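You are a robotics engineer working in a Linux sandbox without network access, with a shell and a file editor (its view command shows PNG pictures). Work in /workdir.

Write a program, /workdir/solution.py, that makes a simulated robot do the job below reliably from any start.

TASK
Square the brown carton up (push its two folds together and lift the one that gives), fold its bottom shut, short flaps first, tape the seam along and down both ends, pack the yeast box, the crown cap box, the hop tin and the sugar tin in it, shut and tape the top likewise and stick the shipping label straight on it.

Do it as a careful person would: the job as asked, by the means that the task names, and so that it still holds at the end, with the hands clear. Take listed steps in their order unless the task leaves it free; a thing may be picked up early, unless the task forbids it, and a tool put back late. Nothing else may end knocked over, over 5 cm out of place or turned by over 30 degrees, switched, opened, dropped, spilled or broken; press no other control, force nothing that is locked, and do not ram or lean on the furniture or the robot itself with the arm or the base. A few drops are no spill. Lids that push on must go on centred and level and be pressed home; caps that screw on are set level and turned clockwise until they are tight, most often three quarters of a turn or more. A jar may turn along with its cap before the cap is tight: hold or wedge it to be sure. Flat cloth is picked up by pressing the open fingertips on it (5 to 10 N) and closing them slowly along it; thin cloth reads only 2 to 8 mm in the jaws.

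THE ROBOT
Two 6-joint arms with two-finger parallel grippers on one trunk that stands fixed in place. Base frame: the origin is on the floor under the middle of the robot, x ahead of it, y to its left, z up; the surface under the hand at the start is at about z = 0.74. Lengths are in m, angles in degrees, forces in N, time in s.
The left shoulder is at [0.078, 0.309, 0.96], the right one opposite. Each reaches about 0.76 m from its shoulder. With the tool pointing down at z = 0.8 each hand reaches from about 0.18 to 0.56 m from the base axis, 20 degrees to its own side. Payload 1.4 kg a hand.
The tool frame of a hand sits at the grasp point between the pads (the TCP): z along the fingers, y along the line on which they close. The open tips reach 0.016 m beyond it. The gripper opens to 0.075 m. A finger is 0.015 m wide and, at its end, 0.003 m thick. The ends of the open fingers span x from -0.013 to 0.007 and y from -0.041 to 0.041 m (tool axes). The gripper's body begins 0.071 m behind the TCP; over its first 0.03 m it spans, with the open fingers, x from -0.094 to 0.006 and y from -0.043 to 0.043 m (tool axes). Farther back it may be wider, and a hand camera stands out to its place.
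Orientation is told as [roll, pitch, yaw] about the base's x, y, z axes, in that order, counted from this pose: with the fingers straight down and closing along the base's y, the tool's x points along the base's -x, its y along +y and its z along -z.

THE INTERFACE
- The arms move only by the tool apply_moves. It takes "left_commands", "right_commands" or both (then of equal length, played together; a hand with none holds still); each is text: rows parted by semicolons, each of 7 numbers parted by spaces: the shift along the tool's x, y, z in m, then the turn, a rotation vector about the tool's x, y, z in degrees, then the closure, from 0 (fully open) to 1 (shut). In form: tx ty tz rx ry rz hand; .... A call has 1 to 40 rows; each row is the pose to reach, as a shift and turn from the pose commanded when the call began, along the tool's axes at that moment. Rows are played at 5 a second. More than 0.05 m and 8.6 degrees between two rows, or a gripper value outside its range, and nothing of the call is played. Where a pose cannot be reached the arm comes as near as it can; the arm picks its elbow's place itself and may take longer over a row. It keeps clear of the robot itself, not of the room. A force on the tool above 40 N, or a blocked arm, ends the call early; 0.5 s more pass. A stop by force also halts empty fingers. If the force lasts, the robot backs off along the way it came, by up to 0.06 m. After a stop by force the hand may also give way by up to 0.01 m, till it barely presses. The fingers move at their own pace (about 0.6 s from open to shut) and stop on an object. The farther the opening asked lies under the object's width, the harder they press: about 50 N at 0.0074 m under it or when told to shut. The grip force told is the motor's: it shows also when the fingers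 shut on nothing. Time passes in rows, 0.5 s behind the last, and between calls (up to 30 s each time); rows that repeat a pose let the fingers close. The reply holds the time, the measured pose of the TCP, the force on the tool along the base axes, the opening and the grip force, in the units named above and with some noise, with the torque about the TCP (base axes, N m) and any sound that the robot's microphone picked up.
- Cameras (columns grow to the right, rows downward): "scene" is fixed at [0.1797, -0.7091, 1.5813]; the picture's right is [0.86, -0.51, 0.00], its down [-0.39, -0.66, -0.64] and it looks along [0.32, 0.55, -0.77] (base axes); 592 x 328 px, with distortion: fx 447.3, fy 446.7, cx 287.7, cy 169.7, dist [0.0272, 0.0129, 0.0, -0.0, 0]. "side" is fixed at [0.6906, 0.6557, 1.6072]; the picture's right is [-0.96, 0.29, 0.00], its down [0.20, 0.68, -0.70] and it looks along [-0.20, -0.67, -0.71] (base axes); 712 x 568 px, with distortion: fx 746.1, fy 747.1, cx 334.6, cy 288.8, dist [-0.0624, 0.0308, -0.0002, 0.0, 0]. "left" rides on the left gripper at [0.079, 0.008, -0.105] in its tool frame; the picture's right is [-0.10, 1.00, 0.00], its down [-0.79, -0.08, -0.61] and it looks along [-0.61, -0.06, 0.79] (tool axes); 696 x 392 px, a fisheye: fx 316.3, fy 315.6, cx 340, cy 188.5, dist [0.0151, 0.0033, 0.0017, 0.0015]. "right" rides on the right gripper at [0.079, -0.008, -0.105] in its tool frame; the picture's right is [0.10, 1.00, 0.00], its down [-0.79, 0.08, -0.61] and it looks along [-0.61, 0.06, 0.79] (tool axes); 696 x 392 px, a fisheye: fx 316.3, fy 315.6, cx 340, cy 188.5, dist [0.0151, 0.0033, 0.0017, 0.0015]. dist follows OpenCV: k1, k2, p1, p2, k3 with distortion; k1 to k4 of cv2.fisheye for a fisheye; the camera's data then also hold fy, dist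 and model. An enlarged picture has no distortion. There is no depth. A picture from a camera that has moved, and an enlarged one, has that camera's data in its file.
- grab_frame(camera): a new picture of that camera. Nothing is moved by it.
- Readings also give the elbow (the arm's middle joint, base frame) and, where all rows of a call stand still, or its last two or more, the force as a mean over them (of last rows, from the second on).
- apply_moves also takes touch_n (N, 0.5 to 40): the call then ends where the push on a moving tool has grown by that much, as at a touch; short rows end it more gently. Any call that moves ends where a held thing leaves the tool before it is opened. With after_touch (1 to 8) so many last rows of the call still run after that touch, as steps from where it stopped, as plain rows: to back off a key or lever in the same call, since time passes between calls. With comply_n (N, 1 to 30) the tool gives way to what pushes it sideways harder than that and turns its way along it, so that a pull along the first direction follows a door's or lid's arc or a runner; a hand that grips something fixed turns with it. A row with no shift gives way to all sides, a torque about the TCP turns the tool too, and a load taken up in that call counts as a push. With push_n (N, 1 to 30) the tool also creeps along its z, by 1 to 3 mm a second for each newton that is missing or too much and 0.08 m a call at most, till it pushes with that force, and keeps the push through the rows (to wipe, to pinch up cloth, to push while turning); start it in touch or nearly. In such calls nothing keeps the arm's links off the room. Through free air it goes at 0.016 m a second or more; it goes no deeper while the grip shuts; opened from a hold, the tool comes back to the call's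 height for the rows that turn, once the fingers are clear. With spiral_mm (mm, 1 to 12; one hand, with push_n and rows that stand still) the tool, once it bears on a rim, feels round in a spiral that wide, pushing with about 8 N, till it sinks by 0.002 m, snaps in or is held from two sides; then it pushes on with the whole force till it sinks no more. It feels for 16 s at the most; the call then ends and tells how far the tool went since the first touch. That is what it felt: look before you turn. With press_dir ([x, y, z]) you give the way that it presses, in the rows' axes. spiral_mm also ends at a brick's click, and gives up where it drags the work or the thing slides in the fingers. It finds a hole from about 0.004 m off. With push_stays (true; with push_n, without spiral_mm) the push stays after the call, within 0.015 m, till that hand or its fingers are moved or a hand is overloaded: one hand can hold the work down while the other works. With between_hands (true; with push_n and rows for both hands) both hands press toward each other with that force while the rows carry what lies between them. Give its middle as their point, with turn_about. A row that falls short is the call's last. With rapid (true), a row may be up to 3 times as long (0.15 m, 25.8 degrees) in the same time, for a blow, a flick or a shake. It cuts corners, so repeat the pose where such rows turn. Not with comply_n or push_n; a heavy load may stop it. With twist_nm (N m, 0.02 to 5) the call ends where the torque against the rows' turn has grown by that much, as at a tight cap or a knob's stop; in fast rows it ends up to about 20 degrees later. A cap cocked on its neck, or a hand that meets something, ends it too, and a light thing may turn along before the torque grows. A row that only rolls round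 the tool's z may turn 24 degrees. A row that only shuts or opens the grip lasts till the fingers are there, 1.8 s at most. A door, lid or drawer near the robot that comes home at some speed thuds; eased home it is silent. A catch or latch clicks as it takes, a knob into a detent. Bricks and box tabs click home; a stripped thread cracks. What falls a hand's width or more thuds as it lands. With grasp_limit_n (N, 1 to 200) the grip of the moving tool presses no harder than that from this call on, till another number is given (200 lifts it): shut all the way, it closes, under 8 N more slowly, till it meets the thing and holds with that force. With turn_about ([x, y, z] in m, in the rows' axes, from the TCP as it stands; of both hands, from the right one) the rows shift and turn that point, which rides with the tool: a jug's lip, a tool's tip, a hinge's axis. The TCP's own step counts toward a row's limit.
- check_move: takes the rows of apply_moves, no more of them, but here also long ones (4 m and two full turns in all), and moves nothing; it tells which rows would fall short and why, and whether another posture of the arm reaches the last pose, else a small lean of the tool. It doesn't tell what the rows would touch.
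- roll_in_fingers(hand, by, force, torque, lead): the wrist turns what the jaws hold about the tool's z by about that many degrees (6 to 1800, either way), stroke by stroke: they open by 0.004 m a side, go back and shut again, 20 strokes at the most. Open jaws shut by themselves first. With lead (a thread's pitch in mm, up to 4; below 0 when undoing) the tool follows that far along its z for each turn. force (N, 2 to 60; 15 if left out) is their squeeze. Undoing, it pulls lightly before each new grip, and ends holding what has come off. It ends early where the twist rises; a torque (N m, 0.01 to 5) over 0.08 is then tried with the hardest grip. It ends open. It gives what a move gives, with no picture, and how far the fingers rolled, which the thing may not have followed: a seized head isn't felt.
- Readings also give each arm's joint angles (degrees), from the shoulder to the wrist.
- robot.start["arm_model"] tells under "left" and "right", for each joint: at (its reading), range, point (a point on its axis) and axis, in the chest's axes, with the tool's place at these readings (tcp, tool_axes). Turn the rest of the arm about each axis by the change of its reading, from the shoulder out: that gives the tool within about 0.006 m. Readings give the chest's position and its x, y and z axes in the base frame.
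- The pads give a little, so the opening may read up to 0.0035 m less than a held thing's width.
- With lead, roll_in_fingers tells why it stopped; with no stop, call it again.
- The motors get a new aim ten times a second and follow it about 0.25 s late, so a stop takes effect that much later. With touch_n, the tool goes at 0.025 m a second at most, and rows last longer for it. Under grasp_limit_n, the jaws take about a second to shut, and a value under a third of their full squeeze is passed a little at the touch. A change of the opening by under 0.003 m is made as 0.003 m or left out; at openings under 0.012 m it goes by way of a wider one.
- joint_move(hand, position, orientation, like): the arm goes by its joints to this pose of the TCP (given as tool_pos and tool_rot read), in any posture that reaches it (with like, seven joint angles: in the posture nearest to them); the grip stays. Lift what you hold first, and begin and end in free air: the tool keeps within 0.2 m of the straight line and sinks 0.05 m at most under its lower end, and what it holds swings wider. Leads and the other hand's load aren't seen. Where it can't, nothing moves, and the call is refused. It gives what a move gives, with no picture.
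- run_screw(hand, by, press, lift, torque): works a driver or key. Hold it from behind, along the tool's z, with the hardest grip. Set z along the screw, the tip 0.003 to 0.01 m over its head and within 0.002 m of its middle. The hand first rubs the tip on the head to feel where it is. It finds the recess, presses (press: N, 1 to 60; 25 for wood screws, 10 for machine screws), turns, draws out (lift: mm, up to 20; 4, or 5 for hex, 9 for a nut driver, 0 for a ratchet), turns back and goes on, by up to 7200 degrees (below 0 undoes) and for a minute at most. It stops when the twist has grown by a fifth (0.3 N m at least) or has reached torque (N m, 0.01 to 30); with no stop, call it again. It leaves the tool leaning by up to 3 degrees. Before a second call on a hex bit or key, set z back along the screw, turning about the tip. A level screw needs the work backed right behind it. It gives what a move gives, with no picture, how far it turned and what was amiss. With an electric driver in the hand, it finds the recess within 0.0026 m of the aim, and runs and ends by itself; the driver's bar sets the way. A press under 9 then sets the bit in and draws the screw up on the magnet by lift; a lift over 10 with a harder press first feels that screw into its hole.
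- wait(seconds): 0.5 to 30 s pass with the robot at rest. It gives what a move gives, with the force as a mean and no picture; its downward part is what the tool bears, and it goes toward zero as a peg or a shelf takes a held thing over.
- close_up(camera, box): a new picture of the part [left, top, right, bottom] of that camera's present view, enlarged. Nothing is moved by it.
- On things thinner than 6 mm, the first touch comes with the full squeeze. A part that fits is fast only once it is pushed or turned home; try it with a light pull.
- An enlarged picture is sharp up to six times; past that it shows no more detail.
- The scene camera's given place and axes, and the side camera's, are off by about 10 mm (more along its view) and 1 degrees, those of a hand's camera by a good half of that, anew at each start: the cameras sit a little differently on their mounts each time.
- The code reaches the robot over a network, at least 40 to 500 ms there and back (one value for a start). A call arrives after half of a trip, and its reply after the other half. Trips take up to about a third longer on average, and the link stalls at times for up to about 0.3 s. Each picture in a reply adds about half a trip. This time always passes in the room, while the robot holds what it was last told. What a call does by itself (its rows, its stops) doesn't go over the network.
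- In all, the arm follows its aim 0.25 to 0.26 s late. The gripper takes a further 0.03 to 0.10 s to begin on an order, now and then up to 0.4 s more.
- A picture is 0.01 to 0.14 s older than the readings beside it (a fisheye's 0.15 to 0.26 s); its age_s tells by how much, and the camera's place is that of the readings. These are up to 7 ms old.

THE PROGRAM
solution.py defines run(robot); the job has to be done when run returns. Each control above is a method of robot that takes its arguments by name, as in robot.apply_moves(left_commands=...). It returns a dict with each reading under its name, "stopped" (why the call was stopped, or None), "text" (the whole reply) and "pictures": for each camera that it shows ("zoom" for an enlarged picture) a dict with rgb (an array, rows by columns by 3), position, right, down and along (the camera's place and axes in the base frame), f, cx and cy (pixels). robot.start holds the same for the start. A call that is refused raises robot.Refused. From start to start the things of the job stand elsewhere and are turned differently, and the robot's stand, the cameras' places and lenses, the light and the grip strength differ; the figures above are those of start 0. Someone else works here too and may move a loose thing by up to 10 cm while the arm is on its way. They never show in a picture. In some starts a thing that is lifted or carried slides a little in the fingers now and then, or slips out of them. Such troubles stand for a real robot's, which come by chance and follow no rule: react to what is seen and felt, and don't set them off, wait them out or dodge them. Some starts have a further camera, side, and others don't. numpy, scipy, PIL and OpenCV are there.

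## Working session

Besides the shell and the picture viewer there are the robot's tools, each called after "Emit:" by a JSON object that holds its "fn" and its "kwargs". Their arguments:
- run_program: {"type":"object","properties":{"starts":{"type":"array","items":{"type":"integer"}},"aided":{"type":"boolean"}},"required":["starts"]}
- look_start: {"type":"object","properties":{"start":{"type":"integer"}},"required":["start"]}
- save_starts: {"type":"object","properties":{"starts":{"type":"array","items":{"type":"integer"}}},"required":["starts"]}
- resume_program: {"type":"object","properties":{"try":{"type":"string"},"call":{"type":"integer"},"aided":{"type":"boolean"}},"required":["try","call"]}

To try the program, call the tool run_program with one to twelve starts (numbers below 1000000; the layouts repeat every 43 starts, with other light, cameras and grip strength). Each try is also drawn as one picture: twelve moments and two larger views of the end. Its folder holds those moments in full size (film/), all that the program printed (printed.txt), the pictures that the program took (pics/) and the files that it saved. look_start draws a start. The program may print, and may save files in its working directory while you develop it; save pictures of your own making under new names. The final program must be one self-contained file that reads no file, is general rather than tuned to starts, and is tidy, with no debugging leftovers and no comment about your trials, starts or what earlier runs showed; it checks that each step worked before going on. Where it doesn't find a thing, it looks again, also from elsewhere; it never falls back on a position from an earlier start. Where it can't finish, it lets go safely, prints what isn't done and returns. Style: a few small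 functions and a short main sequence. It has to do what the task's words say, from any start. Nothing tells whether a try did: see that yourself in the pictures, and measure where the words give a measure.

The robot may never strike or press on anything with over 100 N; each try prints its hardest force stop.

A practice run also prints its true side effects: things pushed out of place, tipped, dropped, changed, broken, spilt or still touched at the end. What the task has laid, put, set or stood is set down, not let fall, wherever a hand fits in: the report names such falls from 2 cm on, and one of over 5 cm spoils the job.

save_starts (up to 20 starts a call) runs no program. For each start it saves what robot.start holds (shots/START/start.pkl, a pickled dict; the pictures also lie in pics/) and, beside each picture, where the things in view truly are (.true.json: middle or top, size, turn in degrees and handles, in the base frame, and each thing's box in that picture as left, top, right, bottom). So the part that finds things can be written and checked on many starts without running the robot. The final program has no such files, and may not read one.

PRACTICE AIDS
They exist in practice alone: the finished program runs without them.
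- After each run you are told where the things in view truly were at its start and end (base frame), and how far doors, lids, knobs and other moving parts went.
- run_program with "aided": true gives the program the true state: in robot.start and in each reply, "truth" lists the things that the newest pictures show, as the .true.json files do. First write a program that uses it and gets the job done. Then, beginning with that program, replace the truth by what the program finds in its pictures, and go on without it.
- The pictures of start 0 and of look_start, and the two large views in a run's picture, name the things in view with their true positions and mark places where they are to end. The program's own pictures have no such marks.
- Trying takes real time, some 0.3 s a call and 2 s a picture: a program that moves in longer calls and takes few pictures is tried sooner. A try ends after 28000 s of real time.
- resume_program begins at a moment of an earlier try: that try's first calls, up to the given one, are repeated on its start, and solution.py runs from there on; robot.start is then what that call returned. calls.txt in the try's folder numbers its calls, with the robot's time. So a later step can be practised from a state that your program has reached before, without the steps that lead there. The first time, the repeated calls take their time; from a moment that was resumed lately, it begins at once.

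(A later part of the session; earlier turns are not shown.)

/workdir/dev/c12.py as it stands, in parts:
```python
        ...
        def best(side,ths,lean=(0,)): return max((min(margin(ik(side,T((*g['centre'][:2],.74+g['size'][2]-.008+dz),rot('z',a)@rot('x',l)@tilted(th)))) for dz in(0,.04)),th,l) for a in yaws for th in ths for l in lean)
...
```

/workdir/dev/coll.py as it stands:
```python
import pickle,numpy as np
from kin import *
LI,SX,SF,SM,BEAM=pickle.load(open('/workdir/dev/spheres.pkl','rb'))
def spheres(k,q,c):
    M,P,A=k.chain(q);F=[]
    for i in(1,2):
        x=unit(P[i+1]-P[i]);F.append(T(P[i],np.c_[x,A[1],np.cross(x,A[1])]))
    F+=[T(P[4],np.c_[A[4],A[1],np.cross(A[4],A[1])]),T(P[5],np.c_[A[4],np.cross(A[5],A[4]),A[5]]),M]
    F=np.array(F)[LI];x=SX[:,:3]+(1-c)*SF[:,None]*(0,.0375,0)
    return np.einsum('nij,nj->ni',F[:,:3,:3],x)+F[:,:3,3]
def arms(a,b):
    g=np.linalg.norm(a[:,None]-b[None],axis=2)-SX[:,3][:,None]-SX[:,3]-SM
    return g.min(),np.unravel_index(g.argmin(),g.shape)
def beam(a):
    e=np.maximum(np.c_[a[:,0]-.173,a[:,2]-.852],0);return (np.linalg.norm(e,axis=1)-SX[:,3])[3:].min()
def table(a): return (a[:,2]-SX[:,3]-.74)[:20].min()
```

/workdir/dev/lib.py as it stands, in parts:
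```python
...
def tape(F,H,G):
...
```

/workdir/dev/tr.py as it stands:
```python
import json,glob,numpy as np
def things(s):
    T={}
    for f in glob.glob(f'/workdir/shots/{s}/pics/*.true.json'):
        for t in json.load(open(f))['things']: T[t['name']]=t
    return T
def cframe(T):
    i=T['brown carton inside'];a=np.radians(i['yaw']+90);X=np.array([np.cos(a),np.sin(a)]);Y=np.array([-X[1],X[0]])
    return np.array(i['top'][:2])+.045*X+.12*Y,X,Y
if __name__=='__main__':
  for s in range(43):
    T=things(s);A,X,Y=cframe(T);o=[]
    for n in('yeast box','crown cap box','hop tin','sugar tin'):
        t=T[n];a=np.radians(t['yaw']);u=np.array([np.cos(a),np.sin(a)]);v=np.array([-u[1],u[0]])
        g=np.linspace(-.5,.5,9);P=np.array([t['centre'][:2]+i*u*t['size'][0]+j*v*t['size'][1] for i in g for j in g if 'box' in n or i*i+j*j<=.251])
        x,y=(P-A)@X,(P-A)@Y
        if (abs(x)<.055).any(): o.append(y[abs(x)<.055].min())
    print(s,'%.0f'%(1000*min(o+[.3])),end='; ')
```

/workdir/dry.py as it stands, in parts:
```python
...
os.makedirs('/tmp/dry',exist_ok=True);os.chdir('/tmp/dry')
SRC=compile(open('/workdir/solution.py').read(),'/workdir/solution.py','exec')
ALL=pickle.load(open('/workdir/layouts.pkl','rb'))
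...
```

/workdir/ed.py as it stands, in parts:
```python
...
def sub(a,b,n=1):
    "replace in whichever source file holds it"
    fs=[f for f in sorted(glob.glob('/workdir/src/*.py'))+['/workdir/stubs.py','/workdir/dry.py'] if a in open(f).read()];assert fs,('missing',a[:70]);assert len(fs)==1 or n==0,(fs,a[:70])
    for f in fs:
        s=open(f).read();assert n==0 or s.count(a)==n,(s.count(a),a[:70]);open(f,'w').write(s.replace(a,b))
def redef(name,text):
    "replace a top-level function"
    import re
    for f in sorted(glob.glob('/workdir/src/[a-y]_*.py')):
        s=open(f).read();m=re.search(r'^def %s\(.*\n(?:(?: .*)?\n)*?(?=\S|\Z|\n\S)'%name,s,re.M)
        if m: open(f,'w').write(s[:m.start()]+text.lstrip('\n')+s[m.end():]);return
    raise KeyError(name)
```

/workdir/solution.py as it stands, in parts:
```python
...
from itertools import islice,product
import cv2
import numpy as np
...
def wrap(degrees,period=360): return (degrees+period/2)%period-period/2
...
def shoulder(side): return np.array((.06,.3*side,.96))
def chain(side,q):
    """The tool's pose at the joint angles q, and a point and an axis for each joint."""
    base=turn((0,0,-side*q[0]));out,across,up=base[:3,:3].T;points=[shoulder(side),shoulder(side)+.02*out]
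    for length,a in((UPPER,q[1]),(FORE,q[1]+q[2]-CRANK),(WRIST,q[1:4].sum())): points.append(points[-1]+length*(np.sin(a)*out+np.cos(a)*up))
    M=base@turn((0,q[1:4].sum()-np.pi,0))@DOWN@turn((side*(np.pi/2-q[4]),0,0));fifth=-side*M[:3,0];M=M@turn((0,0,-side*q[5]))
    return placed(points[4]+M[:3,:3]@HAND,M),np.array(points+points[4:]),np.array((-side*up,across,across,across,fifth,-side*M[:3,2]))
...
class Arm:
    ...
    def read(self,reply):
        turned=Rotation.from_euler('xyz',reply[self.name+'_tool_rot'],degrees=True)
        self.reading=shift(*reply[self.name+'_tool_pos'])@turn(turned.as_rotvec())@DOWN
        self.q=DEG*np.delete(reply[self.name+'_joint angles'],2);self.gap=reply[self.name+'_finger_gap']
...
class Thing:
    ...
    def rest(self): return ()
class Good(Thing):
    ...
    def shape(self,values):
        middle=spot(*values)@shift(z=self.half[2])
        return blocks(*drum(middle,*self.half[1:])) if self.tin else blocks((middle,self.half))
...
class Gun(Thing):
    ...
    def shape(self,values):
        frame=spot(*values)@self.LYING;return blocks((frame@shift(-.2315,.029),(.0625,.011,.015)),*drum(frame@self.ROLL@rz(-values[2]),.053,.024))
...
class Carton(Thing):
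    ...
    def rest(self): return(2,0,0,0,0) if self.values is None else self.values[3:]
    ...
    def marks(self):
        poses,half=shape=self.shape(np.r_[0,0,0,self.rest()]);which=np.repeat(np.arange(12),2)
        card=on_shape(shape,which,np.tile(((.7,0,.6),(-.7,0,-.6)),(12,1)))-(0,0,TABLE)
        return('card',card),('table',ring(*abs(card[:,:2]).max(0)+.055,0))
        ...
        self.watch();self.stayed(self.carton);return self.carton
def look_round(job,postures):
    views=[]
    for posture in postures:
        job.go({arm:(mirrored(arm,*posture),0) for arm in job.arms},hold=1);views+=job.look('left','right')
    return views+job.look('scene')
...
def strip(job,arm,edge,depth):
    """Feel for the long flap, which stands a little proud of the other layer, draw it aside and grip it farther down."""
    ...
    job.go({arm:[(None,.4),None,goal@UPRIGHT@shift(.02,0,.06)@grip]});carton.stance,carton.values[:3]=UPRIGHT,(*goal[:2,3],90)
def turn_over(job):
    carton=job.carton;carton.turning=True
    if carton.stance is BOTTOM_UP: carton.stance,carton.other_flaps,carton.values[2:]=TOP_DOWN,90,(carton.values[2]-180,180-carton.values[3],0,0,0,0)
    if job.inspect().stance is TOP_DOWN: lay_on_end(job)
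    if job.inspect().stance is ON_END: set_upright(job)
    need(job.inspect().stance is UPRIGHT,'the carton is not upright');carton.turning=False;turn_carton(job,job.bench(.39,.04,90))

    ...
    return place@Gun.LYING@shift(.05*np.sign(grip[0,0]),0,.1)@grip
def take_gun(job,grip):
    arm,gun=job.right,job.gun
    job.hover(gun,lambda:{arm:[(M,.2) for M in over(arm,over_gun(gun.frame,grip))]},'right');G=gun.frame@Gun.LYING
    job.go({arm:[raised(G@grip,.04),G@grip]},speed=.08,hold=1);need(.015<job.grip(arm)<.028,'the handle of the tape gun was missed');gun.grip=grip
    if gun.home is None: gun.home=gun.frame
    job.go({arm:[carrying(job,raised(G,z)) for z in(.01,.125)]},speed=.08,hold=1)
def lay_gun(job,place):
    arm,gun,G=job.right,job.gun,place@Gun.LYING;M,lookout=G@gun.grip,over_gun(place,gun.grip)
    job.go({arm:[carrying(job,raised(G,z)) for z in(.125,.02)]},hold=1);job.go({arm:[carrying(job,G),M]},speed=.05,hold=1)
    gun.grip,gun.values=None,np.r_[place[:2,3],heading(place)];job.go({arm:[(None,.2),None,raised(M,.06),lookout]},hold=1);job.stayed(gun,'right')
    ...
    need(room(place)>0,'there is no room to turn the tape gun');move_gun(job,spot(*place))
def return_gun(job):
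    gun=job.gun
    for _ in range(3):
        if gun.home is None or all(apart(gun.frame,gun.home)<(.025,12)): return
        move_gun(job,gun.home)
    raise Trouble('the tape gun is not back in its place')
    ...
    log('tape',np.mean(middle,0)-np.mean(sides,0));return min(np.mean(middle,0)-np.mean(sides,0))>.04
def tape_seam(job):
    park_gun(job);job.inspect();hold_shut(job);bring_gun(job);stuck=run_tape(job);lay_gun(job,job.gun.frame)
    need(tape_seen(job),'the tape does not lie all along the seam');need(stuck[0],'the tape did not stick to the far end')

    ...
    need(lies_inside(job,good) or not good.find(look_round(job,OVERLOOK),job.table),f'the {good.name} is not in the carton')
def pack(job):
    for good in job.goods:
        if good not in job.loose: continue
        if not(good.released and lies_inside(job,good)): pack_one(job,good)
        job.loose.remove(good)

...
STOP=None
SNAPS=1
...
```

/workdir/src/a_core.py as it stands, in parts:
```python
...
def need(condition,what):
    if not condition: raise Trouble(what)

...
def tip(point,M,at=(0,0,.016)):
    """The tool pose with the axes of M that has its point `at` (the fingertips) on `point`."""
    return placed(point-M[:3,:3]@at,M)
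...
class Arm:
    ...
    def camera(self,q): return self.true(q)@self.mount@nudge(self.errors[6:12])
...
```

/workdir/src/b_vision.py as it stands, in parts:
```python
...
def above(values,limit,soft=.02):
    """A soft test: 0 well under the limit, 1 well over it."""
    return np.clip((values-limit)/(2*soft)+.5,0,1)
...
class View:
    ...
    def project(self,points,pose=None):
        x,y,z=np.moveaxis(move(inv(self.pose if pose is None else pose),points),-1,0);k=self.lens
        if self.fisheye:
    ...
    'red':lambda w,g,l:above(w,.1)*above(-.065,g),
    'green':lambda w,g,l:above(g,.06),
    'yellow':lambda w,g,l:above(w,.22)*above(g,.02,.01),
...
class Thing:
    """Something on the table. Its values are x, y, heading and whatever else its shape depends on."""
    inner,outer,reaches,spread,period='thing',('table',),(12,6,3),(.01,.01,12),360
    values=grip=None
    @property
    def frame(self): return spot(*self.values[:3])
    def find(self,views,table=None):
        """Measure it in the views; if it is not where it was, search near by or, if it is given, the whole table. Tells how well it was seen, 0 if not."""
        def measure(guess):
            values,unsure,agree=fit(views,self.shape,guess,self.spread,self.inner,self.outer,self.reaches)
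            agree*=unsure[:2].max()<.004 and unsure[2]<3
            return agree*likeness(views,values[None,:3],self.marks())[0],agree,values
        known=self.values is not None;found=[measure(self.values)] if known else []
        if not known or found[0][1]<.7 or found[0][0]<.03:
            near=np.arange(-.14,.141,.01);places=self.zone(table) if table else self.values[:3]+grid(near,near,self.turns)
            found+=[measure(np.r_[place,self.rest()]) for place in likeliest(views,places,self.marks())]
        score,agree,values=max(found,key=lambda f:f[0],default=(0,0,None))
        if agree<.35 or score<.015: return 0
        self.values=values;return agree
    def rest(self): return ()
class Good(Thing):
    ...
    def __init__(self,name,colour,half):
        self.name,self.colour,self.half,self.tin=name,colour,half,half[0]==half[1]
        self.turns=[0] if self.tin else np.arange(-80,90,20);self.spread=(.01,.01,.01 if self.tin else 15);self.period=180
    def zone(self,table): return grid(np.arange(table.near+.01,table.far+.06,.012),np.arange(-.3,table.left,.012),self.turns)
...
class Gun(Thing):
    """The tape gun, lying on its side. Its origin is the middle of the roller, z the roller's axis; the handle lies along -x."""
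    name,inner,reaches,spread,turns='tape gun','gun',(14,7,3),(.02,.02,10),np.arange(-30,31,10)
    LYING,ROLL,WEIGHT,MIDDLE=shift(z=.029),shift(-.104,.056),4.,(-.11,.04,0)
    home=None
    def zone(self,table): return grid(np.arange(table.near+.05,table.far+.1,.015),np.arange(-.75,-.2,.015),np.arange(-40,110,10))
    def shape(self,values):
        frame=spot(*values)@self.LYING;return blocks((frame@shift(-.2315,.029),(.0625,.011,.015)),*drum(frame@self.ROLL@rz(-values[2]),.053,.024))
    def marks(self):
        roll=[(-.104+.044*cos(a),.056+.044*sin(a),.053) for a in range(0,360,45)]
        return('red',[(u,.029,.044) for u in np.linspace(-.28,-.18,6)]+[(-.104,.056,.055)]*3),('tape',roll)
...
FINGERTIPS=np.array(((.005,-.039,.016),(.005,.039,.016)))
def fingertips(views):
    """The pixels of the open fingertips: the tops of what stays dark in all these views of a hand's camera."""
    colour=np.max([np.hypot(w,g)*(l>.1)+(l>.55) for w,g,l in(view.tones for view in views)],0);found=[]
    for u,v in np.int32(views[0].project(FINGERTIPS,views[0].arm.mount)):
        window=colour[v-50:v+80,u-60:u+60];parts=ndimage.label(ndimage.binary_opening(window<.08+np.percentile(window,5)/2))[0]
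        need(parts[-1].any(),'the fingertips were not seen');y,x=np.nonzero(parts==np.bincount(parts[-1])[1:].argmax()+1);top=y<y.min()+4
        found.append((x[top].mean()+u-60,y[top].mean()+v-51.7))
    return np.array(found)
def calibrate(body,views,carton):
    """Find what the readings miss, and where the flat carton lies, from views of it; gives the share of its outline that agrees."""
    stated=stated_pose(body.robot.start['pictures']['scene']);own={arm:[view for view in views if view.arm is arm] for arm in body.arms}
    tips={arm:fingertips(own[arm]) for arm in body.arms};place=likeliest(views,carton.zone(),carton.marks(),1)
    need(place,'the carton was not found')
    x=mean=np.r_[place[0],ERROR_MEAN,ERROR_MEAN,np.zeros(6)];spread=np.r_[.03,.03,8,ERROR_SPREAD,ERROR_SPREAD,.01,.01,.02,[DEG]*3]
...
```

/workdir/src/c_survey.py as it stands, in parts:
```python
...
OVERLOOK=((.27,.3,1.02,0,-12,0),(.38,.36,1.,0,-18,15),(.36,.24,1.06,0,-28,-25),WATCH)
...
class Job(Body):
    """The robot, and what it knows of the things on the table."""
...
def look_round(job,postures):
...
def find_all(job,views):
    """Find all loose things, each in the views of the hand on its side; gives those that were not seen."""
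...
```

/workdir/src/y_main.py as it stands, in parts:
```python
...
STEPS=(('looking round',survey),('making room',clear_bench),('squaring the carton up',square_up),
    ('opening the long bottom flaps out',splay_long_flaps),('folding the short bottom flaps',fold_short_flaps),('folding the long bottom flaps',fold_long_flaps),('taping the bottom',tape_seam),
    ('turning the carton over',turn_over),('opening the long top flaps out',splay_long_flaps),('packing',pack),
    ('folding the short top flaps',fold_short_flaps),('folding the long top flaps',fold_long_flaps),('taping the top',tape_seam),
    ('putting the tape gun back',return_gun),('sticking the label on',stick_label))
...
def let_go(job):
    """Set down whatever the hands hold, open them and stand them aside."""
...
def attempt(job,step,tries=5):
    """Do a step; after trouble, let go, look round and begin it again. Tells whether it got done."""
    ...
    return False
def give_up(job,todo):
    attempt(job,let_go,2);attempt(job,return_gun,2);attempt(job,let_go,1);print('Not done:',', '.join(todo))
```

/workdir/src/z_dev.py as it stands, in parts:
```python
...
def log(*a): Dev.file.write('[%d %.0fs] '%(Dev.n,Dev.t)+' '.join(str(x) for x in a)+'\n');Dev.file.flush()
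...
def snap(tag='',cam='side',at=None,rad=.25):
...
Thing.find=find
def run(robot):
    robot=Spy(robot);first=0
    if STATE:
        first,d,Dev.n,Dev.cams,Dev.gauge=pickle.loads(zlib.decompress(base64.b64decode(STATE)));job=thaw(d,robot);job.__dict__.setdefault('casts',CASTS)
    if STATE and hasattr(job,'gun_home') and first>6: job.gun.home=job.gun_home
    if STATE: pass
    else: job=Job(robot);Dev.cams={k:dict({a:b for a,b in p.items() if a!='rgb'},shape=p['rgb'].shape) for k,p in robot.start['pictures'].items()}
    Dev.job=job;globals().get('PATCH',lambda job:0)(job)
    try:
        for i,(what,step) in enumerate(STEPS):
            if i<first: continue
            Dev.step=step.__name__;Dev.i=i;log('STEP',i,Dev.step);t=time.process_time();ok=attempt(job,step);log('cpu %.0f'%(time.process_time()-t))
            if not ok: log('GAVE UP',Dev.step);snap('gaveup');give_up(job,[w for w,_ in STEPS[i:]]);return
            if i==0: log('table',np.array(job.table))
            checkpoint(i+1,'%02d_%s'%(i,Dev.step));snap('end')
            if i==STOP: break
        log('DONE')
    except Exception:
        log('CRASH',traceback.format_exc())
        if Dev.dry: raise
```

```bash
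cd /workdir && cat ed.py; cat > /tmp/e.py <<'EOF'
from ed import *
redef('fingertips','''def fingertips(views):
    """The pixels of the open fingertips: the tops of what stays grey in all these views of a hand's camera."""
    found=[]
    for u,v in np.int32(views[0].project(FINGERTIPS,views[0].arm.mount)):
        warm,green,light=np.swapaxes([view.tones for view in views],0,1)[...,v-50:v+80,u-60:u+60]
        '# Sunlight warms a finger\\'s grey; warmth then counts less, till all of the finger shows.'
        for weight in(1,.85,.7,.6):
            colour=np.max(np.hypot(weight*warm,green)*(light>.1),0);parts=ndimage.label(ndimage.binary_opening(colour<.08+np.percentile(colour,5)/2))[0]
            need(parts[-1].any(),'the fingertips were not seen');y,x=np.nonzero(parts==np.bincount(parts[-1])[1:].argmax()+1)
            if len(y)>2300 or np.mean(light.max(0)[y,x]>.55)<.2: break
        top=y<y.min()+4;found.append((x[top].mean()+u-60,y[top].mean()+v-51.7))
    return np.array(found)
''')
sub("'green':lambda w,g,l:above(g,.06),","'green':lambda w,g,l:above(g,.06)*above(g-w/2,-.01),")
sub("    values=grip=None\n","    values=grip=None;enough=.35\n")
sub("if agree<.35 or score<.015: return 0","if agree<self.enough or score<.015: return 0")
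sub("    home=None\n","    home,enough=None,.28\n")
sub("inner,outer,reaches,spread,period='thing',('table',),(12,6,3),(.01,.01,12),360","inner,outer,reaches,spread='thing',('table',),(12,6,3),(.01,.01,12)")
sub(";self.period=180","")
redef('attempt','''def attempt(job,name,step,tries=6):
    """Do a step; after trouble, let go, look round and begin it again. Tells whether it got done."""
    for again in range(tries):
        try:
            if again: let_go(job)
            if again and job.table and step is not survey: find_all(job,look_round(job,OVERLOOK))
            step(job);return True
        except Exception as trouble: print(f'Trouble in {name}: {trouble}');log('TROUBLE',trouble if isinstance(trouble,Trouble) else traceback.format_exc());snap('trouble')
    return False
''')
redef('give_up','''def give_up(job,todo):
    """Leave everything lying safely, with the hands clear, and say what is not done."""
    for name,step,tries in(('letting go',let_go,2),('putting the tape gun back',return_gun,2),('letting go',let_go,1)): attempt(job,name,step,tries)
    print('Not done:',', '.join(todo))
def run(robot):
    job=Job(robot)
    for number,(name,step) in enumerate(STEPS):
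        if not attempt(job,name,step): give_up(job,[name for name,_ in STEPS[number:]]);return
    print('The carton is packed, taped and labelled.')
''')
sub("ok=attempt(job,step)","ok=attempt(job,what,step)")
sub("def run(robot):\n    robot=Spy","real_run=run\ndef run(robot):\n    robot=Spy")
EOF
python3 /tmp/e.py 2>&1 || (cp /tmp/e.py e_tmp.py && python3 e_tmp.py; rm e_tmp.py); grep -n "period" src/*.py | cut -c1-120; tail -18 src/y_main.py | cut -c1-150; cat stubs.py | cut -c1-220
```

```text
import glob
def sub(a,b,n=1):
    "replace in whichever source file holds it"
    fs=[f for f in sorted(glob.glob('/workdir/src/*.py'))+['/workdir/stubs.py','/workdir/dry.py'] if a in open(f).read()];assert fs,('missing',a[:70]);assert len(fs)==1 or n==0,(fs,a[:70])
    for f in fs:
        s=open(f).read();assert n==0 or s.count(a)==n,(s.count(a),a[:70]);open(f,'w').write(s.replace(a,b))
def redef(name,text):
    "replace a top-level function"
    import re
    for f in sorted(glob.glob('/workdir/src/[a-y]_*.py')):
        s=open(f).read();m=re.search(r'^def %s\(.*\n(?:(?: .*)?\n)*?(?=\S|\Z|\n\S)'%name,s,re.M)
        if m: open(f,'w').write(s[:m.start()]+text.lstrip('\n')+s[m.end():]);return
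    raise KeyError(name)
src/a_core.py:38:def wrap(degrees,period=360): return (degrees+period/2)%period-period/2
def attempt(job,name,step,tries=6):
    """Do a step; after trouble, let go, look round and begin it again. Tells whether it got done."""
    for again in range(tries):
        try:
            if again: let_go(job)
            if again and job.table and step is not survey: find_all(job,look_round(job,OVERLOOK))
            step(job);return True
        except Exception as trouble: print(f'Trouble in {name}: {trouble}');log('TROUBLE',trouble if isinstance(trouble,Trouble) else traceback.format
    return False
def give_up(job,todo):
    """Leave everything lying safely, with the hands clear, and say what is not done."""
    for name,step,tries in(('letting go',let_go,2),('putting the tape gun back',return_gun,2),('letting go',let_go,1)): attempt(job,name,step,tries)
    print('Not done:',', '.join(todo))
def run(robot):
    job=Job(robot)
    for number,(name,step) in enumerate(STEPS):
        if not attempt(job,name,step): give_up(job,[name for name,_ in STEPS[number:]]);return
    print('The carton is packed, taped and labelled.')
N['need']=lambda c,w:c or not any(k in str(w) for k in('no room','no way')) or warn(w,-1)
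def obstacles(job,W):
    if not job.table or N['Dev'].i<1: return {}
    o={'card':tuple(a[:1] for a in job.clutter()),'feeder':job.label.feeder()}
    if job.carton.stance is not N['FLAT'] and 'fold_' not in N['Dev'].step: o['carton']=job.carton.shape(job.carton.values)
    if job.gun.grip is None: o['gun']=job.gun.shape(job.gun.values)
    o.update({g.name:g.shape(g.values) for g in job.goods if g in job.loose})
    return o
N['obstacles']=obstacles
if not LOOK:
    class V:
        def __init__(s,picture,cast,pose,arm=None,q=None): s.pose,s.arm,s.q=pose,arm,q
        def see(s,c,p): return np.zeros(len(p))
    N['View']=V
    def calibrate(job,views,carton): carton.values=np.r_[W['flat'],2,0,0,0,0];return 1
    def find(thing,views,table=None):
        if thing.values is None: thing.values=np.array(W[thing.name.replace('tape ','')],float)
        return True
    N['Thing'].find=find;N.update(calibrate=calibrate,table_edges=lambda v:N['Table'](*np.subtract(W['edges'],.01)))
    grip=N['Body'].grip
    def fake_grip(job,arm,limit=200):
        grip(job,arm,limit);return .051 if limit==20 else .02 if N['Dev'].step in('tape_seam','return_gun') else .008
    N['Body'].grip=fake_grip
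    rake=N['rake']
    def counted(job,good): warn('rake '+good.name,1);rake(job,good)
    N['rake']=counted
    store=N['store']
    def stored(job,good):
        store(job,good);warn('store '+good.name[:5],'%d,%d,%d'%(*good.values[:2]*100,good.values[2]))
    if 'v' in __import__('sys').argv: N['store']=stored
    N['regard_gun']=lambda job:1
    N['lies_inside']=(lambda f:lambda job,good:f(job,good) or True)(N['lies_inside'])
    N['tape_seen']=(lambda f:lambda job:f(job) or True)(N['tape_seen'])
    N['label_turn']=(lambda it:lambda job,place:next(it))(iter([None,0,0,0]))
```

```bash
cd /workdir && cat > final.py <<'EOF'
"""python3 final.py [dev] -> tidy solution.py (dev: with the harness appended, for dry.py)"""
import ast,glob,io,re,sys,tokenize,builtins
W=120
src=''.join(open(f).read()+'\n' for f in sorted(glob.glob('/workdir/src/[a-y]_*.py')))
class Strip(ast.NodeTransformer):
    def visit_Expr(s,n):
        return None if isinstance(n.value,ast.Call) and getattr(n.value.func,'id','') in('log','snap') else n
tree=ast.fix_missing_locations(Strip().visit(ast.parse(src)))
P=ast._Precedence
class U(ast._Unparser):
    def bare(s,v):
        if isinstance(v,ast.Tuple) and len(v.elts)>1: s.set_precedence(P.TUPLE,v)
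    def visit_Assign(s,n): s.bare(n.value);super().visit_Assign(n)
    def visit_Return(s,n): s.bare(n.value);super().visit_Return(n)
    def visit_Expr(s,n):
        if isinstance(n.value,ast.Constant) and str(n.value.value).startswith('#'): s.fill(n.value.value)
        elif isinstance(n.value,ast.Yield): s.fill('yield ');s.bare(n.value.value);s.traverse(n.value.value)
        else: super().visit_Expr(n)
    def get_raw_docstring(s,n):
        d=super().get_raw_docstring(n);return None if d and d.value.startswith('#') else d
    def visit_BoolOp(s,n):
        op=s.boolops[n.op.__class__.__name__];p=s.boolop_precedence[op]
        def one(v): s.set_precedence(p.next(),v);s.traverse(v)
        with s.require_parens(p,n): s.interleave(lambda:s.write(f' {op} '),one,n.values)
    def visit_Call(s,n):
        if len(n.args)==1 and not n.keywords and isinstance(n.args[0],ast.GeneratorExp):
            s.set_precedence(P.ATOM,n.func);s.traverse(n.func);s.traverse(n.args[0])
        else: super().visit_Call(n)
    def visit_Constant(s,n):
        if isinstance(n.value,float) and 'e-0' in repr(n.value): s.write(repr(n.value).replace('e-0','e-'))
        else: super().visit_Constant(n)
text=U().visit(tree)
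def toks(s):
    "(start, end, string, depth) of each token"
    out=[];d=0;f=0
    for t in tokenize.generate_tokens(io.StringIO('('+s+'\n)').readline):
        if t.start[0]>1 or t.start[1]==0 or t.type==tokenize.NL: continue
        if t.type==tokenize.FSTRING_START: f+=1;a=t.start[1]-1
        if t.type==tokenize.FSTRING_END: f-=1;out.append((a,t.end[1]-1,'"f"',d));continue
        if f: continue
        d-=t.string in(')',']','}');out.append((t.start[1]-1,t.end[1]-1,t.string,d));d+=t.string in('(','[','{')
    return out
def pieces(s):
    "split an expression at its weakest joints"
    T=[t for t in toks(s) if t[3]==0];cuts={};lam=tgt=comp=False
    for i,(a,b,t,_) in enumerate(T):
        k=None
        if t=='lambda': lam=True
        elif lam: lam=t!=':'
        elif t=='for': tgt=comp=True;k=0
        elif tgt: tgt=t!='in'
        elif t=='if': k=0 if comp else 2
        elif t=='else': k=2
        elif t==',' and i<len(T)-1: cuts.setdefault(1,[]).append(b)
        elif t=='or': k=3
        elif t=='and': k=4
        elif s[a-1:a]==' '==s[b:b+1]: k={'<':5,'>':5,'+':6,'-':6,'|':6,'&':6,'*':7,'@':7,'/':7}.get(t)
        if k is not None and a: cuts.setdefault(k,[]).append(a)
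    if not cuts: return [s],None
    k=min(cuts);c=[0,*cuts[k],len(s)];return [s[a:b].strip() for a,b in zip(c,c[1:])],k
def body(s,ind,each=False):
    "the inside of a bracket"
    if ind+len(s)<=W and not each: return [' '*ind+s]
    parts,k=pieces(s)
    if len(parts)==1: return split(s,ind)
    out=[];open_=False
    for p in parts:
        if open_ and not each and len(out[-1])+1+len(p)<=W and not(k==0 and not out[-1].lstrip().startswith(('for ','if ')) and ind+len(s)-len(parts[0])<=W): out[-1]+=' '+p
        elif ind+len(p)<=W: out.append(' '*ind+p);open_=True
        else:
            q,j=pieces(p) if k!=0 or p is parts[0] else([p],None)
            a=split(p,ind);b=body(p,ind) if len(q)>1 else None
            out+=b if b and(a is None or len(b)<=len(a)) else a;open_=False
    return out
def split(s,ind,each=False):
    "open one bracket of a line"
    T=toks(s);best=None
    for i,(a,b,t,d) in enumerate(T):
        if t not in('(','[','{') or d>1: continue
        j=next(j for j in range(i+1,len(T)) if T[j][3]==d);e=T[j][0]
        if d and(T[i-1][3]==d or T[j+1][3]==d): continue
        head,tail=s[:b],s[e:]
        if ind+len(head)>W or ind+len(tail)>W or e==b: continue
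        inner=body(s[b:e],ind+4,each)
        if inner is None: continue
        lines=[' '*ind+head,*inner,' '*ind+tail];cost=len(lines)+len(tail)/25-(e-b)/200
        if best is None or cost<best[0]: best=cost,lines
    return best and best[1]
def line(l):
    ind=len(l)-len(l.lstrip());s=l.strip()
    if len(l)<=W: return [l]
    each=s.startswith(('STEPS =','COLOURS =','SURVEY =','OVERLOOK =','self.goods ='))
    options=[split(s,ind,each)]
    m=re.match(r'(return |if |elif |while )(.*?)(:?)$',s) or re.match(r'((?:[\w.\[\]:]+,? )+[-+|*]?= )(.*)()$',s)
    if m and len(pieces(m[2])[0])>1: options.insert(0,[' '*ind+m[1]+'(',*body(m[2],ind+4),' '*ind+')'+m[3]])
    return min((o for o in options if o),key=lambda o:len(o)+(len(o[-1].strip())-1)/25)
import textwrap
out=[];L=text.split('\n');i=0
while i<len(L):
    l=L[i];s=l.strip();ind=len(l)-len(l.lstrip());i+=1;pad=' '*ind
    if not s: continue
    if s.startswith('"""'):
        while s.count('"""')<2: s+='\n'+L[i].strip();i+=1
        paras=s[3:-3].split('\n\n')
        if len(paras)==1 and ind+len(s)<=W: out.append(pad+s);continue
        paras[0]='"""'+paras[0]
        for k,p in enumerate(paras): out+=['']*(k>0)+textwrap.wrap(p,W,initial_indent=pad,subsequent_indent=pad)
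        out.append(pad+'"""')
    elif s.startswith('##'): out.append('# ---- '+s[3:]+' '+'-'*(W-len(s)-5))
    elif s.startswith('#'): out+=textwrap.wrap(s[2:],W,initial_indent=pad+'# ',subsequent_indent=pad+'# ')
    else: out+=line(l)
text='\n'.join(out)+'\n'
'blank lines'
T=ast.parse(text);L=text.split('\n');gap={}
def first(n):
    k=min([n.lineno]+[d.lineno for d in getattr(n,'decorator_list',[])])
    while L[k-2].lstrip().startswith('#') and not L[k-2].startswith('# ----'): k-=1
    return k
D=(ast.FunctionDef,ast.ClassDef)
for parent in ast.walk(T):
    B=getattr(parent,'body',None)
    if not isinstance(B,list): continue
    for a,b in zip(B,B[1:]):
        doc=isinstance(a,ast.Expr) and isinstance(a.value,ast.Constant);n=0
        if isinstance(a,D) or isinstance(b,D): n=2 if parent is T else 1
        elif doc and not isinstance(parent,ast.FunctionDef): n=1
        elif parent is T and(first(b)<b.lineno or isinstance(a,(ast.Import,ast.ImportFrom)) and L[b.lineno-1]=='import cv2'): n=1
        k=first(b)
        if L[k-2].startswith('# ----'): gap[k-1]=2;n=2 if isinstance(b,D) else 1
        gap[k]=n
text=''.join('\n'*gap.get(k,0)+l+'\n' for k,l in enumerate(L[:-1],1))
class Bare(ast.NodeTransformer):
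    def visit_Expr(s,n): return None if isinstance(n.value,ast.Constant) else n
assert ast.dump(Bare().visit(ast.parse(text)))==ast.dump(Bare().visit(tree))
'unused and unknown names'
T=ast.parse(text);loads={n.id for n in ast.walk(T) if isinstance(n,ast.Name) and isinstance(n.ctx,ast.Load)};attrs={n.attr for n in ast.walk(T) if isinstance(n,ast.Attribute) and isinstance(n.ctx,ast.Load)}
stores={n.id for n in ast.walk(T) if isinstance(n,ast.Name) and isinstance(n.ctx,ast.Store)}|{n.name for n in ast.walk(T) if isinstance(n,(*D,ast.ExceptHandler))}|{a.arg for a in ast.walk(T) if isinstance(a,ast.arg)}|{a.asname or a.name for a in ast.walk(T) if isinstance(a,ast.alias)}
print('unknown',loads-stores-set(dir(builtins)),'unused',stores-loads-attrs-{'_','run','__init__',None},{n.attr for n in ast.walk(T) if isinstance(n,ast.Attribute) and isinstance(n.ctx,ast.Store)}-attrs)
for f in ast.walk(T):
    if isinstance(f,ast.FunctionDef):
        u={n.id for n in ast.walk(f) if isinstance(n,ast.Name) and isinstance(n.ctx,ast.Store)}|{a.arg for a in f.args.args}
        u-={n.id for n in ast.walk(f) if isinstance(n,ast.Name) and isinstance(n.ctx,ast.Load)}|{'_','self'}
        if u: print('unused in',f.name,u)
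print(len(text.split('\n')),'lines, longest',max(map(len,text.split('\n'))))
if 'dev' in sys.argv: text+=open('/workdir/src/z_dev.py').read()+'\nSTATE=None;STOP=None;SNAPS=1\n'
open('/workdir/solution.py','w').write(text)
EOF
cp solution.py solution_074.py; python3 final.py && sed -n '1,60p' solution.py && awk 'length>120' solution.py | head
```

```text
unknown set() unused set() set()
unused in zone {'table'}
unused in marks {'poses', 'half'}
2140 lines, longest 120
"""Square up a carton, tape its bottom, pack it, tape its top and label it, with two arms."""

import re
import time
from collections import namedtuple
from itertools import islice, product

import cv2
import numpy as np
from scipy import ndimage
from scipy.optimize import lsq_linear
from scipy.spatial.transform import Rotation


class Trouble(Exception):
    """A step did not come out as it should."""


def need(condition, what):
    if not condition:
        raise Trouble(what)


# ---- Poses -----------------------------------------------------------------------------------------------------------

TABLE = 0.74
DEG = np.pi / 180
DOWN = np.diag((-1.0, 1.0, -1.0, 1.0))


def shift(x=0.0, y=0.0, z=0.0):
    M = np.eye(4)
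    M[:3, 3] = x, y, z
    return M


def turn(vector):
    """The turn by a rotation vector (radians)."""
    M = np.eye(4)
    M[:3, :3] = cv2.Rodrigues(np.asarray(vector, float))[0]
    return M


def rx(degrees):
    return turn((degrees * DEG, 0, 0))


def ry(degrees):
    return turn((0, degrees * DEG, 0))


def rz(degrees):
    return turn((0, 0, degrees * DEG))


def rotvec(M):
    return Rotation.from_matrix(M[:3, :3]).as_rotvec()


def axes(x, y, z):
```

```bash
cd /workdir && cat > e_tmp.py <<'EOF'
from ed import *
sub("poses,half=shape=self.shape(np.r_[0,0,0,self.rest()])","shape=self.shape(np.r_[0,0,0,self.rest()])")
EOF
python3 e_tmp.py; rm e_tmp.py; python3 final.py; grep -n -A4 -E '[(\[{]$' solution.py | sed -E 's/^[0-9]+[:-]//' | sed -n '1,12p;60,110p;300,345p'; tail -95 solution.py | head -30; tail -12 solution.py
```

```text
unknown set() unused set() set()
unused in zone {'table'}
2140 lines, longest 120
ERROR_SPREAD = np.r_[
    DEG * np.array((0.2, 0.4, 0.4, 2.5, 2, 4.5)), 0.003, 0.005, 0.009, [0.6 * DEG] * 3, 0.011, 0.007, 0.003,
    [0.35 * DEG] * 3
]

--
    return placed(points[4] + M[:3, :3] @ HAND, M), np.array(points + points[4:]), np.array(
        (-side * up, across, across, across, fifth, -side * M[:3, 2])
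    )


--
--
COLOURS = {
    'warmth': lambda w, g, l: w,
    'table': lambda w, g, l: above(-0.055, w, 0.035) * above(w, -0.245) * above(0.04, g),
    'card': lambda w, g, l: above(w, 0.075, 0.035) * above(g, -0.045, 0.015) * above(0.035, g, 0.01),
    'tape': lambda w, g, l: above(w, 0.245) * above(g, -0.05, 0.015) * above(0.03, g, 0.01),
--
    return [
        (pose @ rz(a), (radius * (1 + cos(step / 2)) / 2, radius * sin(step / 2), half_height))
        for a in range(0, 180, step)
    ]

--
        self.doubts = np.sum(
            ~found
            & (
                (after[:, len(t) // 2 - 6] > 0.6) & (after[:, len(t) // 2 + 6] > 0.6)
                | (before[:, len(t) // 2 + 6] > 0.6)
            )
        )
--
        scores.append(
            np.mean(
                [np.prod([view.see(mark[0], p).mean(1) for mark, p in zip(marks, points)], 0) ** 0.5 for view in views],
                0
            )
        )
--
    return [
        (k * half_x * u, k * half_y * v, z) for k in (1, -1) for u, v in (*zip(t, [-1] * count), *zip([1] * count, t))
    ]


--
    blue, card, other = (
        np.sum([view.see(colour, points) for view in views], 0) for colour in ('table', 'card', 'room')
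    )
    ahead = ys < 0.25
    near = xs[np.argmax(blue[:, ahead].sum(1) > other[:, ahead].sum(1))]
--
        return grid(
            np.arange(table.near + 0.01, table.far + 0.06, 0.012), np.arange(-0.3, table.left, 0.012), self.turns
        )

    def shape(self, values):
--
        return (self.colour, ring(k * x, k * y, z, 2) + ring(k * x, k * y, 2 * z, 2)), (
            'thing', [(u * x, 0, 2 * z) for u in (-0.6, -0.3, 0, 0.3, 0.6)]
        ), ('table', ring(x + 0.015, y + 0.015, 0, 2))


--
    way = clear_of_table(
        [between(right.aim, end, t) for t in np.linspace(0, 1, 11)], grip, ring(0.1355, 0.205, 0, 1), 0.025
    )
    job.go({right: way + [raised(end, 0.003)]}, speed=0.1, spin=30, hold=1)
    job.go({right: (None, 0.8)}, hold=2)
--
    grips = {
        arm: carton.frame
        @ tip(arm.side * np.array((x + 0.04, y + 0.002, 0)) + (0, 0, 0.24), leaning(arm.side * 27, 0, 180))
        for arm in job.arms
    }
--
        return frame @ shift(y=-0.0001 * (start - angle)) @ rz(0.2 * max(0, 90 - angle)) @ shift(
            *arm.side * (carton.slant(angle) - carton.slant(start))
        ) @ grips[arm]

    job.go({arm: [held(arm, angle) for angle in np.linspace(start, shear, 14)[1:]] for arm in job.arms}, speed=0.12)
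--
    job.go(
        {arm: [(raised(at(arm, start), 0.05), 1), at(arm, start), at(arm, max(start, -18))] for arm in hands},
        grasp_limit_n=200
    )
    now, stalls = dict.fromkeys(hands, -99), 0
--
        job.go(
            {
                arm: push(arm, min(angle + 22, end), force * np.clip((angle + 26) / 35, 0.2, 1) + 1.5 * stalls)
                for arm in behind
            },
            speed=0.07, hold=1
--
    job.go(
        {
            arm: [at(arm, angle) for angle in np.linspace(reached(arm), back, 4)] + [raised(at(arm, back), 0.05)]
            for arm in hands
        },
        speed=0.15
--
    hands = {
        arm: (carton.hinge(1 - arm.side) @ rz(180), carton.frame @ leaning(36 * arm.side, 0, 90 + 90 * arm.side))
        for arm in job.arms
    }
    fold(job, hands, -20, 35, 4.5, -15, 0.5)
--
    fold(
    place = carton.top @ shift(y=-0.042) @ rz(180)

    def press(x, z, force=0):
        return arm.loaded(place @ tip((x, 0, z), leaning(-8, 15, 0)), (0, 0, -force))

    if label_turn(job, place) is None:
        lay_label(job, place)
    job.go({arm: (press(0.035, 0.06), 1)})
    for x in (0.035, 0, -0.04):
        job.go({arm: [press(x, 0.02), press(x, 0), press(x, 0, 8)]}, speed=0.07, hold=2)
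        job.go({arm: [press(x, 0), press(x, 0.02)]}, speed=0.1)
    job.go({arm: press(-0.04, 0.08)})
    job.watch()
    turned = label_turn(job, place)
    need(turned is not None, 'the label is not on the carton')
    need(abs(turned) < 8, 'the label is askew')


# ---- The job ---------------------------------------------------------------------------------------------------------

STEPS = (
    ('looking round', survey), ('making room', clear_bench), ('squaring the carton up', square_up),
    ('opening the long bottom flaps out', splay_long_flaps), ('folding the short bottom flaps', fold_short_flaps),
    ('folding the long bottom flaps', fold_long_flaps), ('taping the bottom', tape_seam),
    ('turning the carton over', turn_over), ('opening the long top flaps out', splay_long_flaps), ('packing', pack),
    ('folding the short top flaps', fold_short_flaps), ('folding the long top flaps', fold_long_flaps),
    ('taping the top', tape_seam), ('putting the tape gun back', return_gun), ('sticking the label on', stick_label)
)


    ):
        attempt(job, name, step, tries)
    print('Not done:', ', '.join(todo))


def run(robot):
    job = Job(robot)
    for number, (name, step) in enumerate(STEPS):
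        if not attempt(job, name, step):
            give_up(job, [name for name, _ in STEPS[number:]])
            return
    print('The carton is packed, taped and labelled.')
```

```bash
cd /workdir && python3 final.py dev && python3 dry.py 12,28 | cut -c1-700
```

```text
unknown set() unused set() set()
unused in zone {'table'}
2140 lines, longest 120
start 12: 411 calls 782 s 2square right table 0| 3splay_ left clamp -5| 6tape_s left carton -14| 7turn_o left clamp -4| 7turn_o right clamp -5| 9pack left carton 0| 12tape_s left carton -16| 12tape_s gun-carton 5
start 28: 445 calls 845 s 1clear_ rake yeast box 1| 2square right table 1| 2square right clamp -6| 3splay_ left clamp -17| 3splay_ left carton -2| 6tape_s left carton -14| 7turn_o left clamp -4| 7turn_o right clamp -5| 7turn_o left carton -14| 8splay_ left clamp -9| 9pack left clamp -11| 9pack left carton 0| 12tape_s left carton -16| 12tape_s gun-carton 5
```

```bash
cd /workdir && cat > e_tmp.py <<'EOF'
from ed import *
sub('with two arms."""','''with two arms.

Things are found by fitting their shapes to the cameras' pictures. The main sequence is STEPS, at the end of this file; each step checks its own result and is begun again after trouble."""''')
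for head,doc in (("def look_round(job,postures):","The views of both hands from these postures, and that of the scene camera."),
 ("def turn_over(job):","Bring the carton from bottom up to upright, by way of its end."),
 ("def take_gun(job,grip):","Pick the gun up by its handle with the right hand."),
 ("def lay_gun(job,place):","Lay the gun down on its side, let go and see where it lies."),
 ("def return_gun(job):","Lay the gun where it lay at first."),
 ("def tape_seam(job):","Hold the long flaps shut, tape them and look at the tape."),
 ("def pack(job):","Pack the goods that are not yet in the carton, the boxes first."),
 ("def chain(side,q):",None)):
    if doc: sub(head+"\n",head+'\n    """'+doc+'"""\n')
s=open('final.py').read()
s=s.replace("*body(m[2],ind+4),","*body(m[2],ind+4,each),").replace("key=lambda o:len(o)+(len(o[-1].strip())-1)/25)","key=lambda o:len(o)+(len(o[-1].strip())-1)/25-1.2*(o[0].strip() in('return (',)))")
open('final.py','w').write(s)
EOF
python3 e_tmp.py; rm e_tmp.py; python3 final.py; head -8 solution.py; tail -112 solution.py | head -24; grep -nE "log\(|snap\(|open\(|traceback|TRIES|Dev\." solution.py; cp solution.py final_v1.py
python3 final.py dev >/dev/null; echo "run=(lambda f:lambda robot:f(Spy(robot)))(real_run);Dev.i=0;_init=Job.__init__
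def init(s,r): _init(s,r);Dev.job=s
Job.__init__=init;_att=attempt
def attempt(job,name,step,*a): Dev.step=step.__name__;return _att(job,name,step,*a)" >> solution.py; python3 dry.py 5 | cut -c1-300; cp final_v1.py solution.py
```

```text
unknown set() unused set() set()
unused in zone {'table'}
2172 lines, longest 120
"""Square up a carton, tape its bottom, pack it, tape its top and label it, with two arms.

Things are found by fitting their shapes to the cameras' pictures. The main sequence is STEPS, at the end of this file;
each step checks its own result and is begun again after trouble.
"""

import re
import time

    values, _, agree = fit(job.look(), shape, (0, 0, 0), (0.015, 0.015, 8), 'paper', ('card', 'tape'))
    return values[2] if agree > 0.35 else None


def stick_label(job):
    """Lay the label beside the tape, along the seam, and press it down."""
    arm, carton = job.left, job.inspect()
    place = carton.top @ shift(y=-0.042) @ rz(180)

    def press(x, z, force=0):
        return arm.loaded(place @ tip((x, 0, z), leaning(-8, 15, 0)), (0, 0, -force))

    if label_turn(job, place) is None:
        lay_label(job, place)
    job.go({arm: (press(0.035, 0.06), 1)})
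    for x in (0.035, 0, -0.04):
        job.go({arm: [press(x, 0.02), press(x, 0), press(x, 0, 8)]}, speed=0.07, hold=2)
        job.go({arm: [press(x, 0), press(x, 0.02)]}, speed=0.1)
    job.go({arm: press(-0.04, 0.08)})
    job.watch()
    turned = label_turn(job, place)
    need(turned is not None, 'the label is not on the carton')
    need(abs(turned) < 8, 'the label is askew')
The carton is packed, taped and labelled.
start 5: 413 calls 807 s 0square right table 0| 0splay_ left clamp -8| 0turn_o left clamp -4| 0turn_o right clamp -5
```

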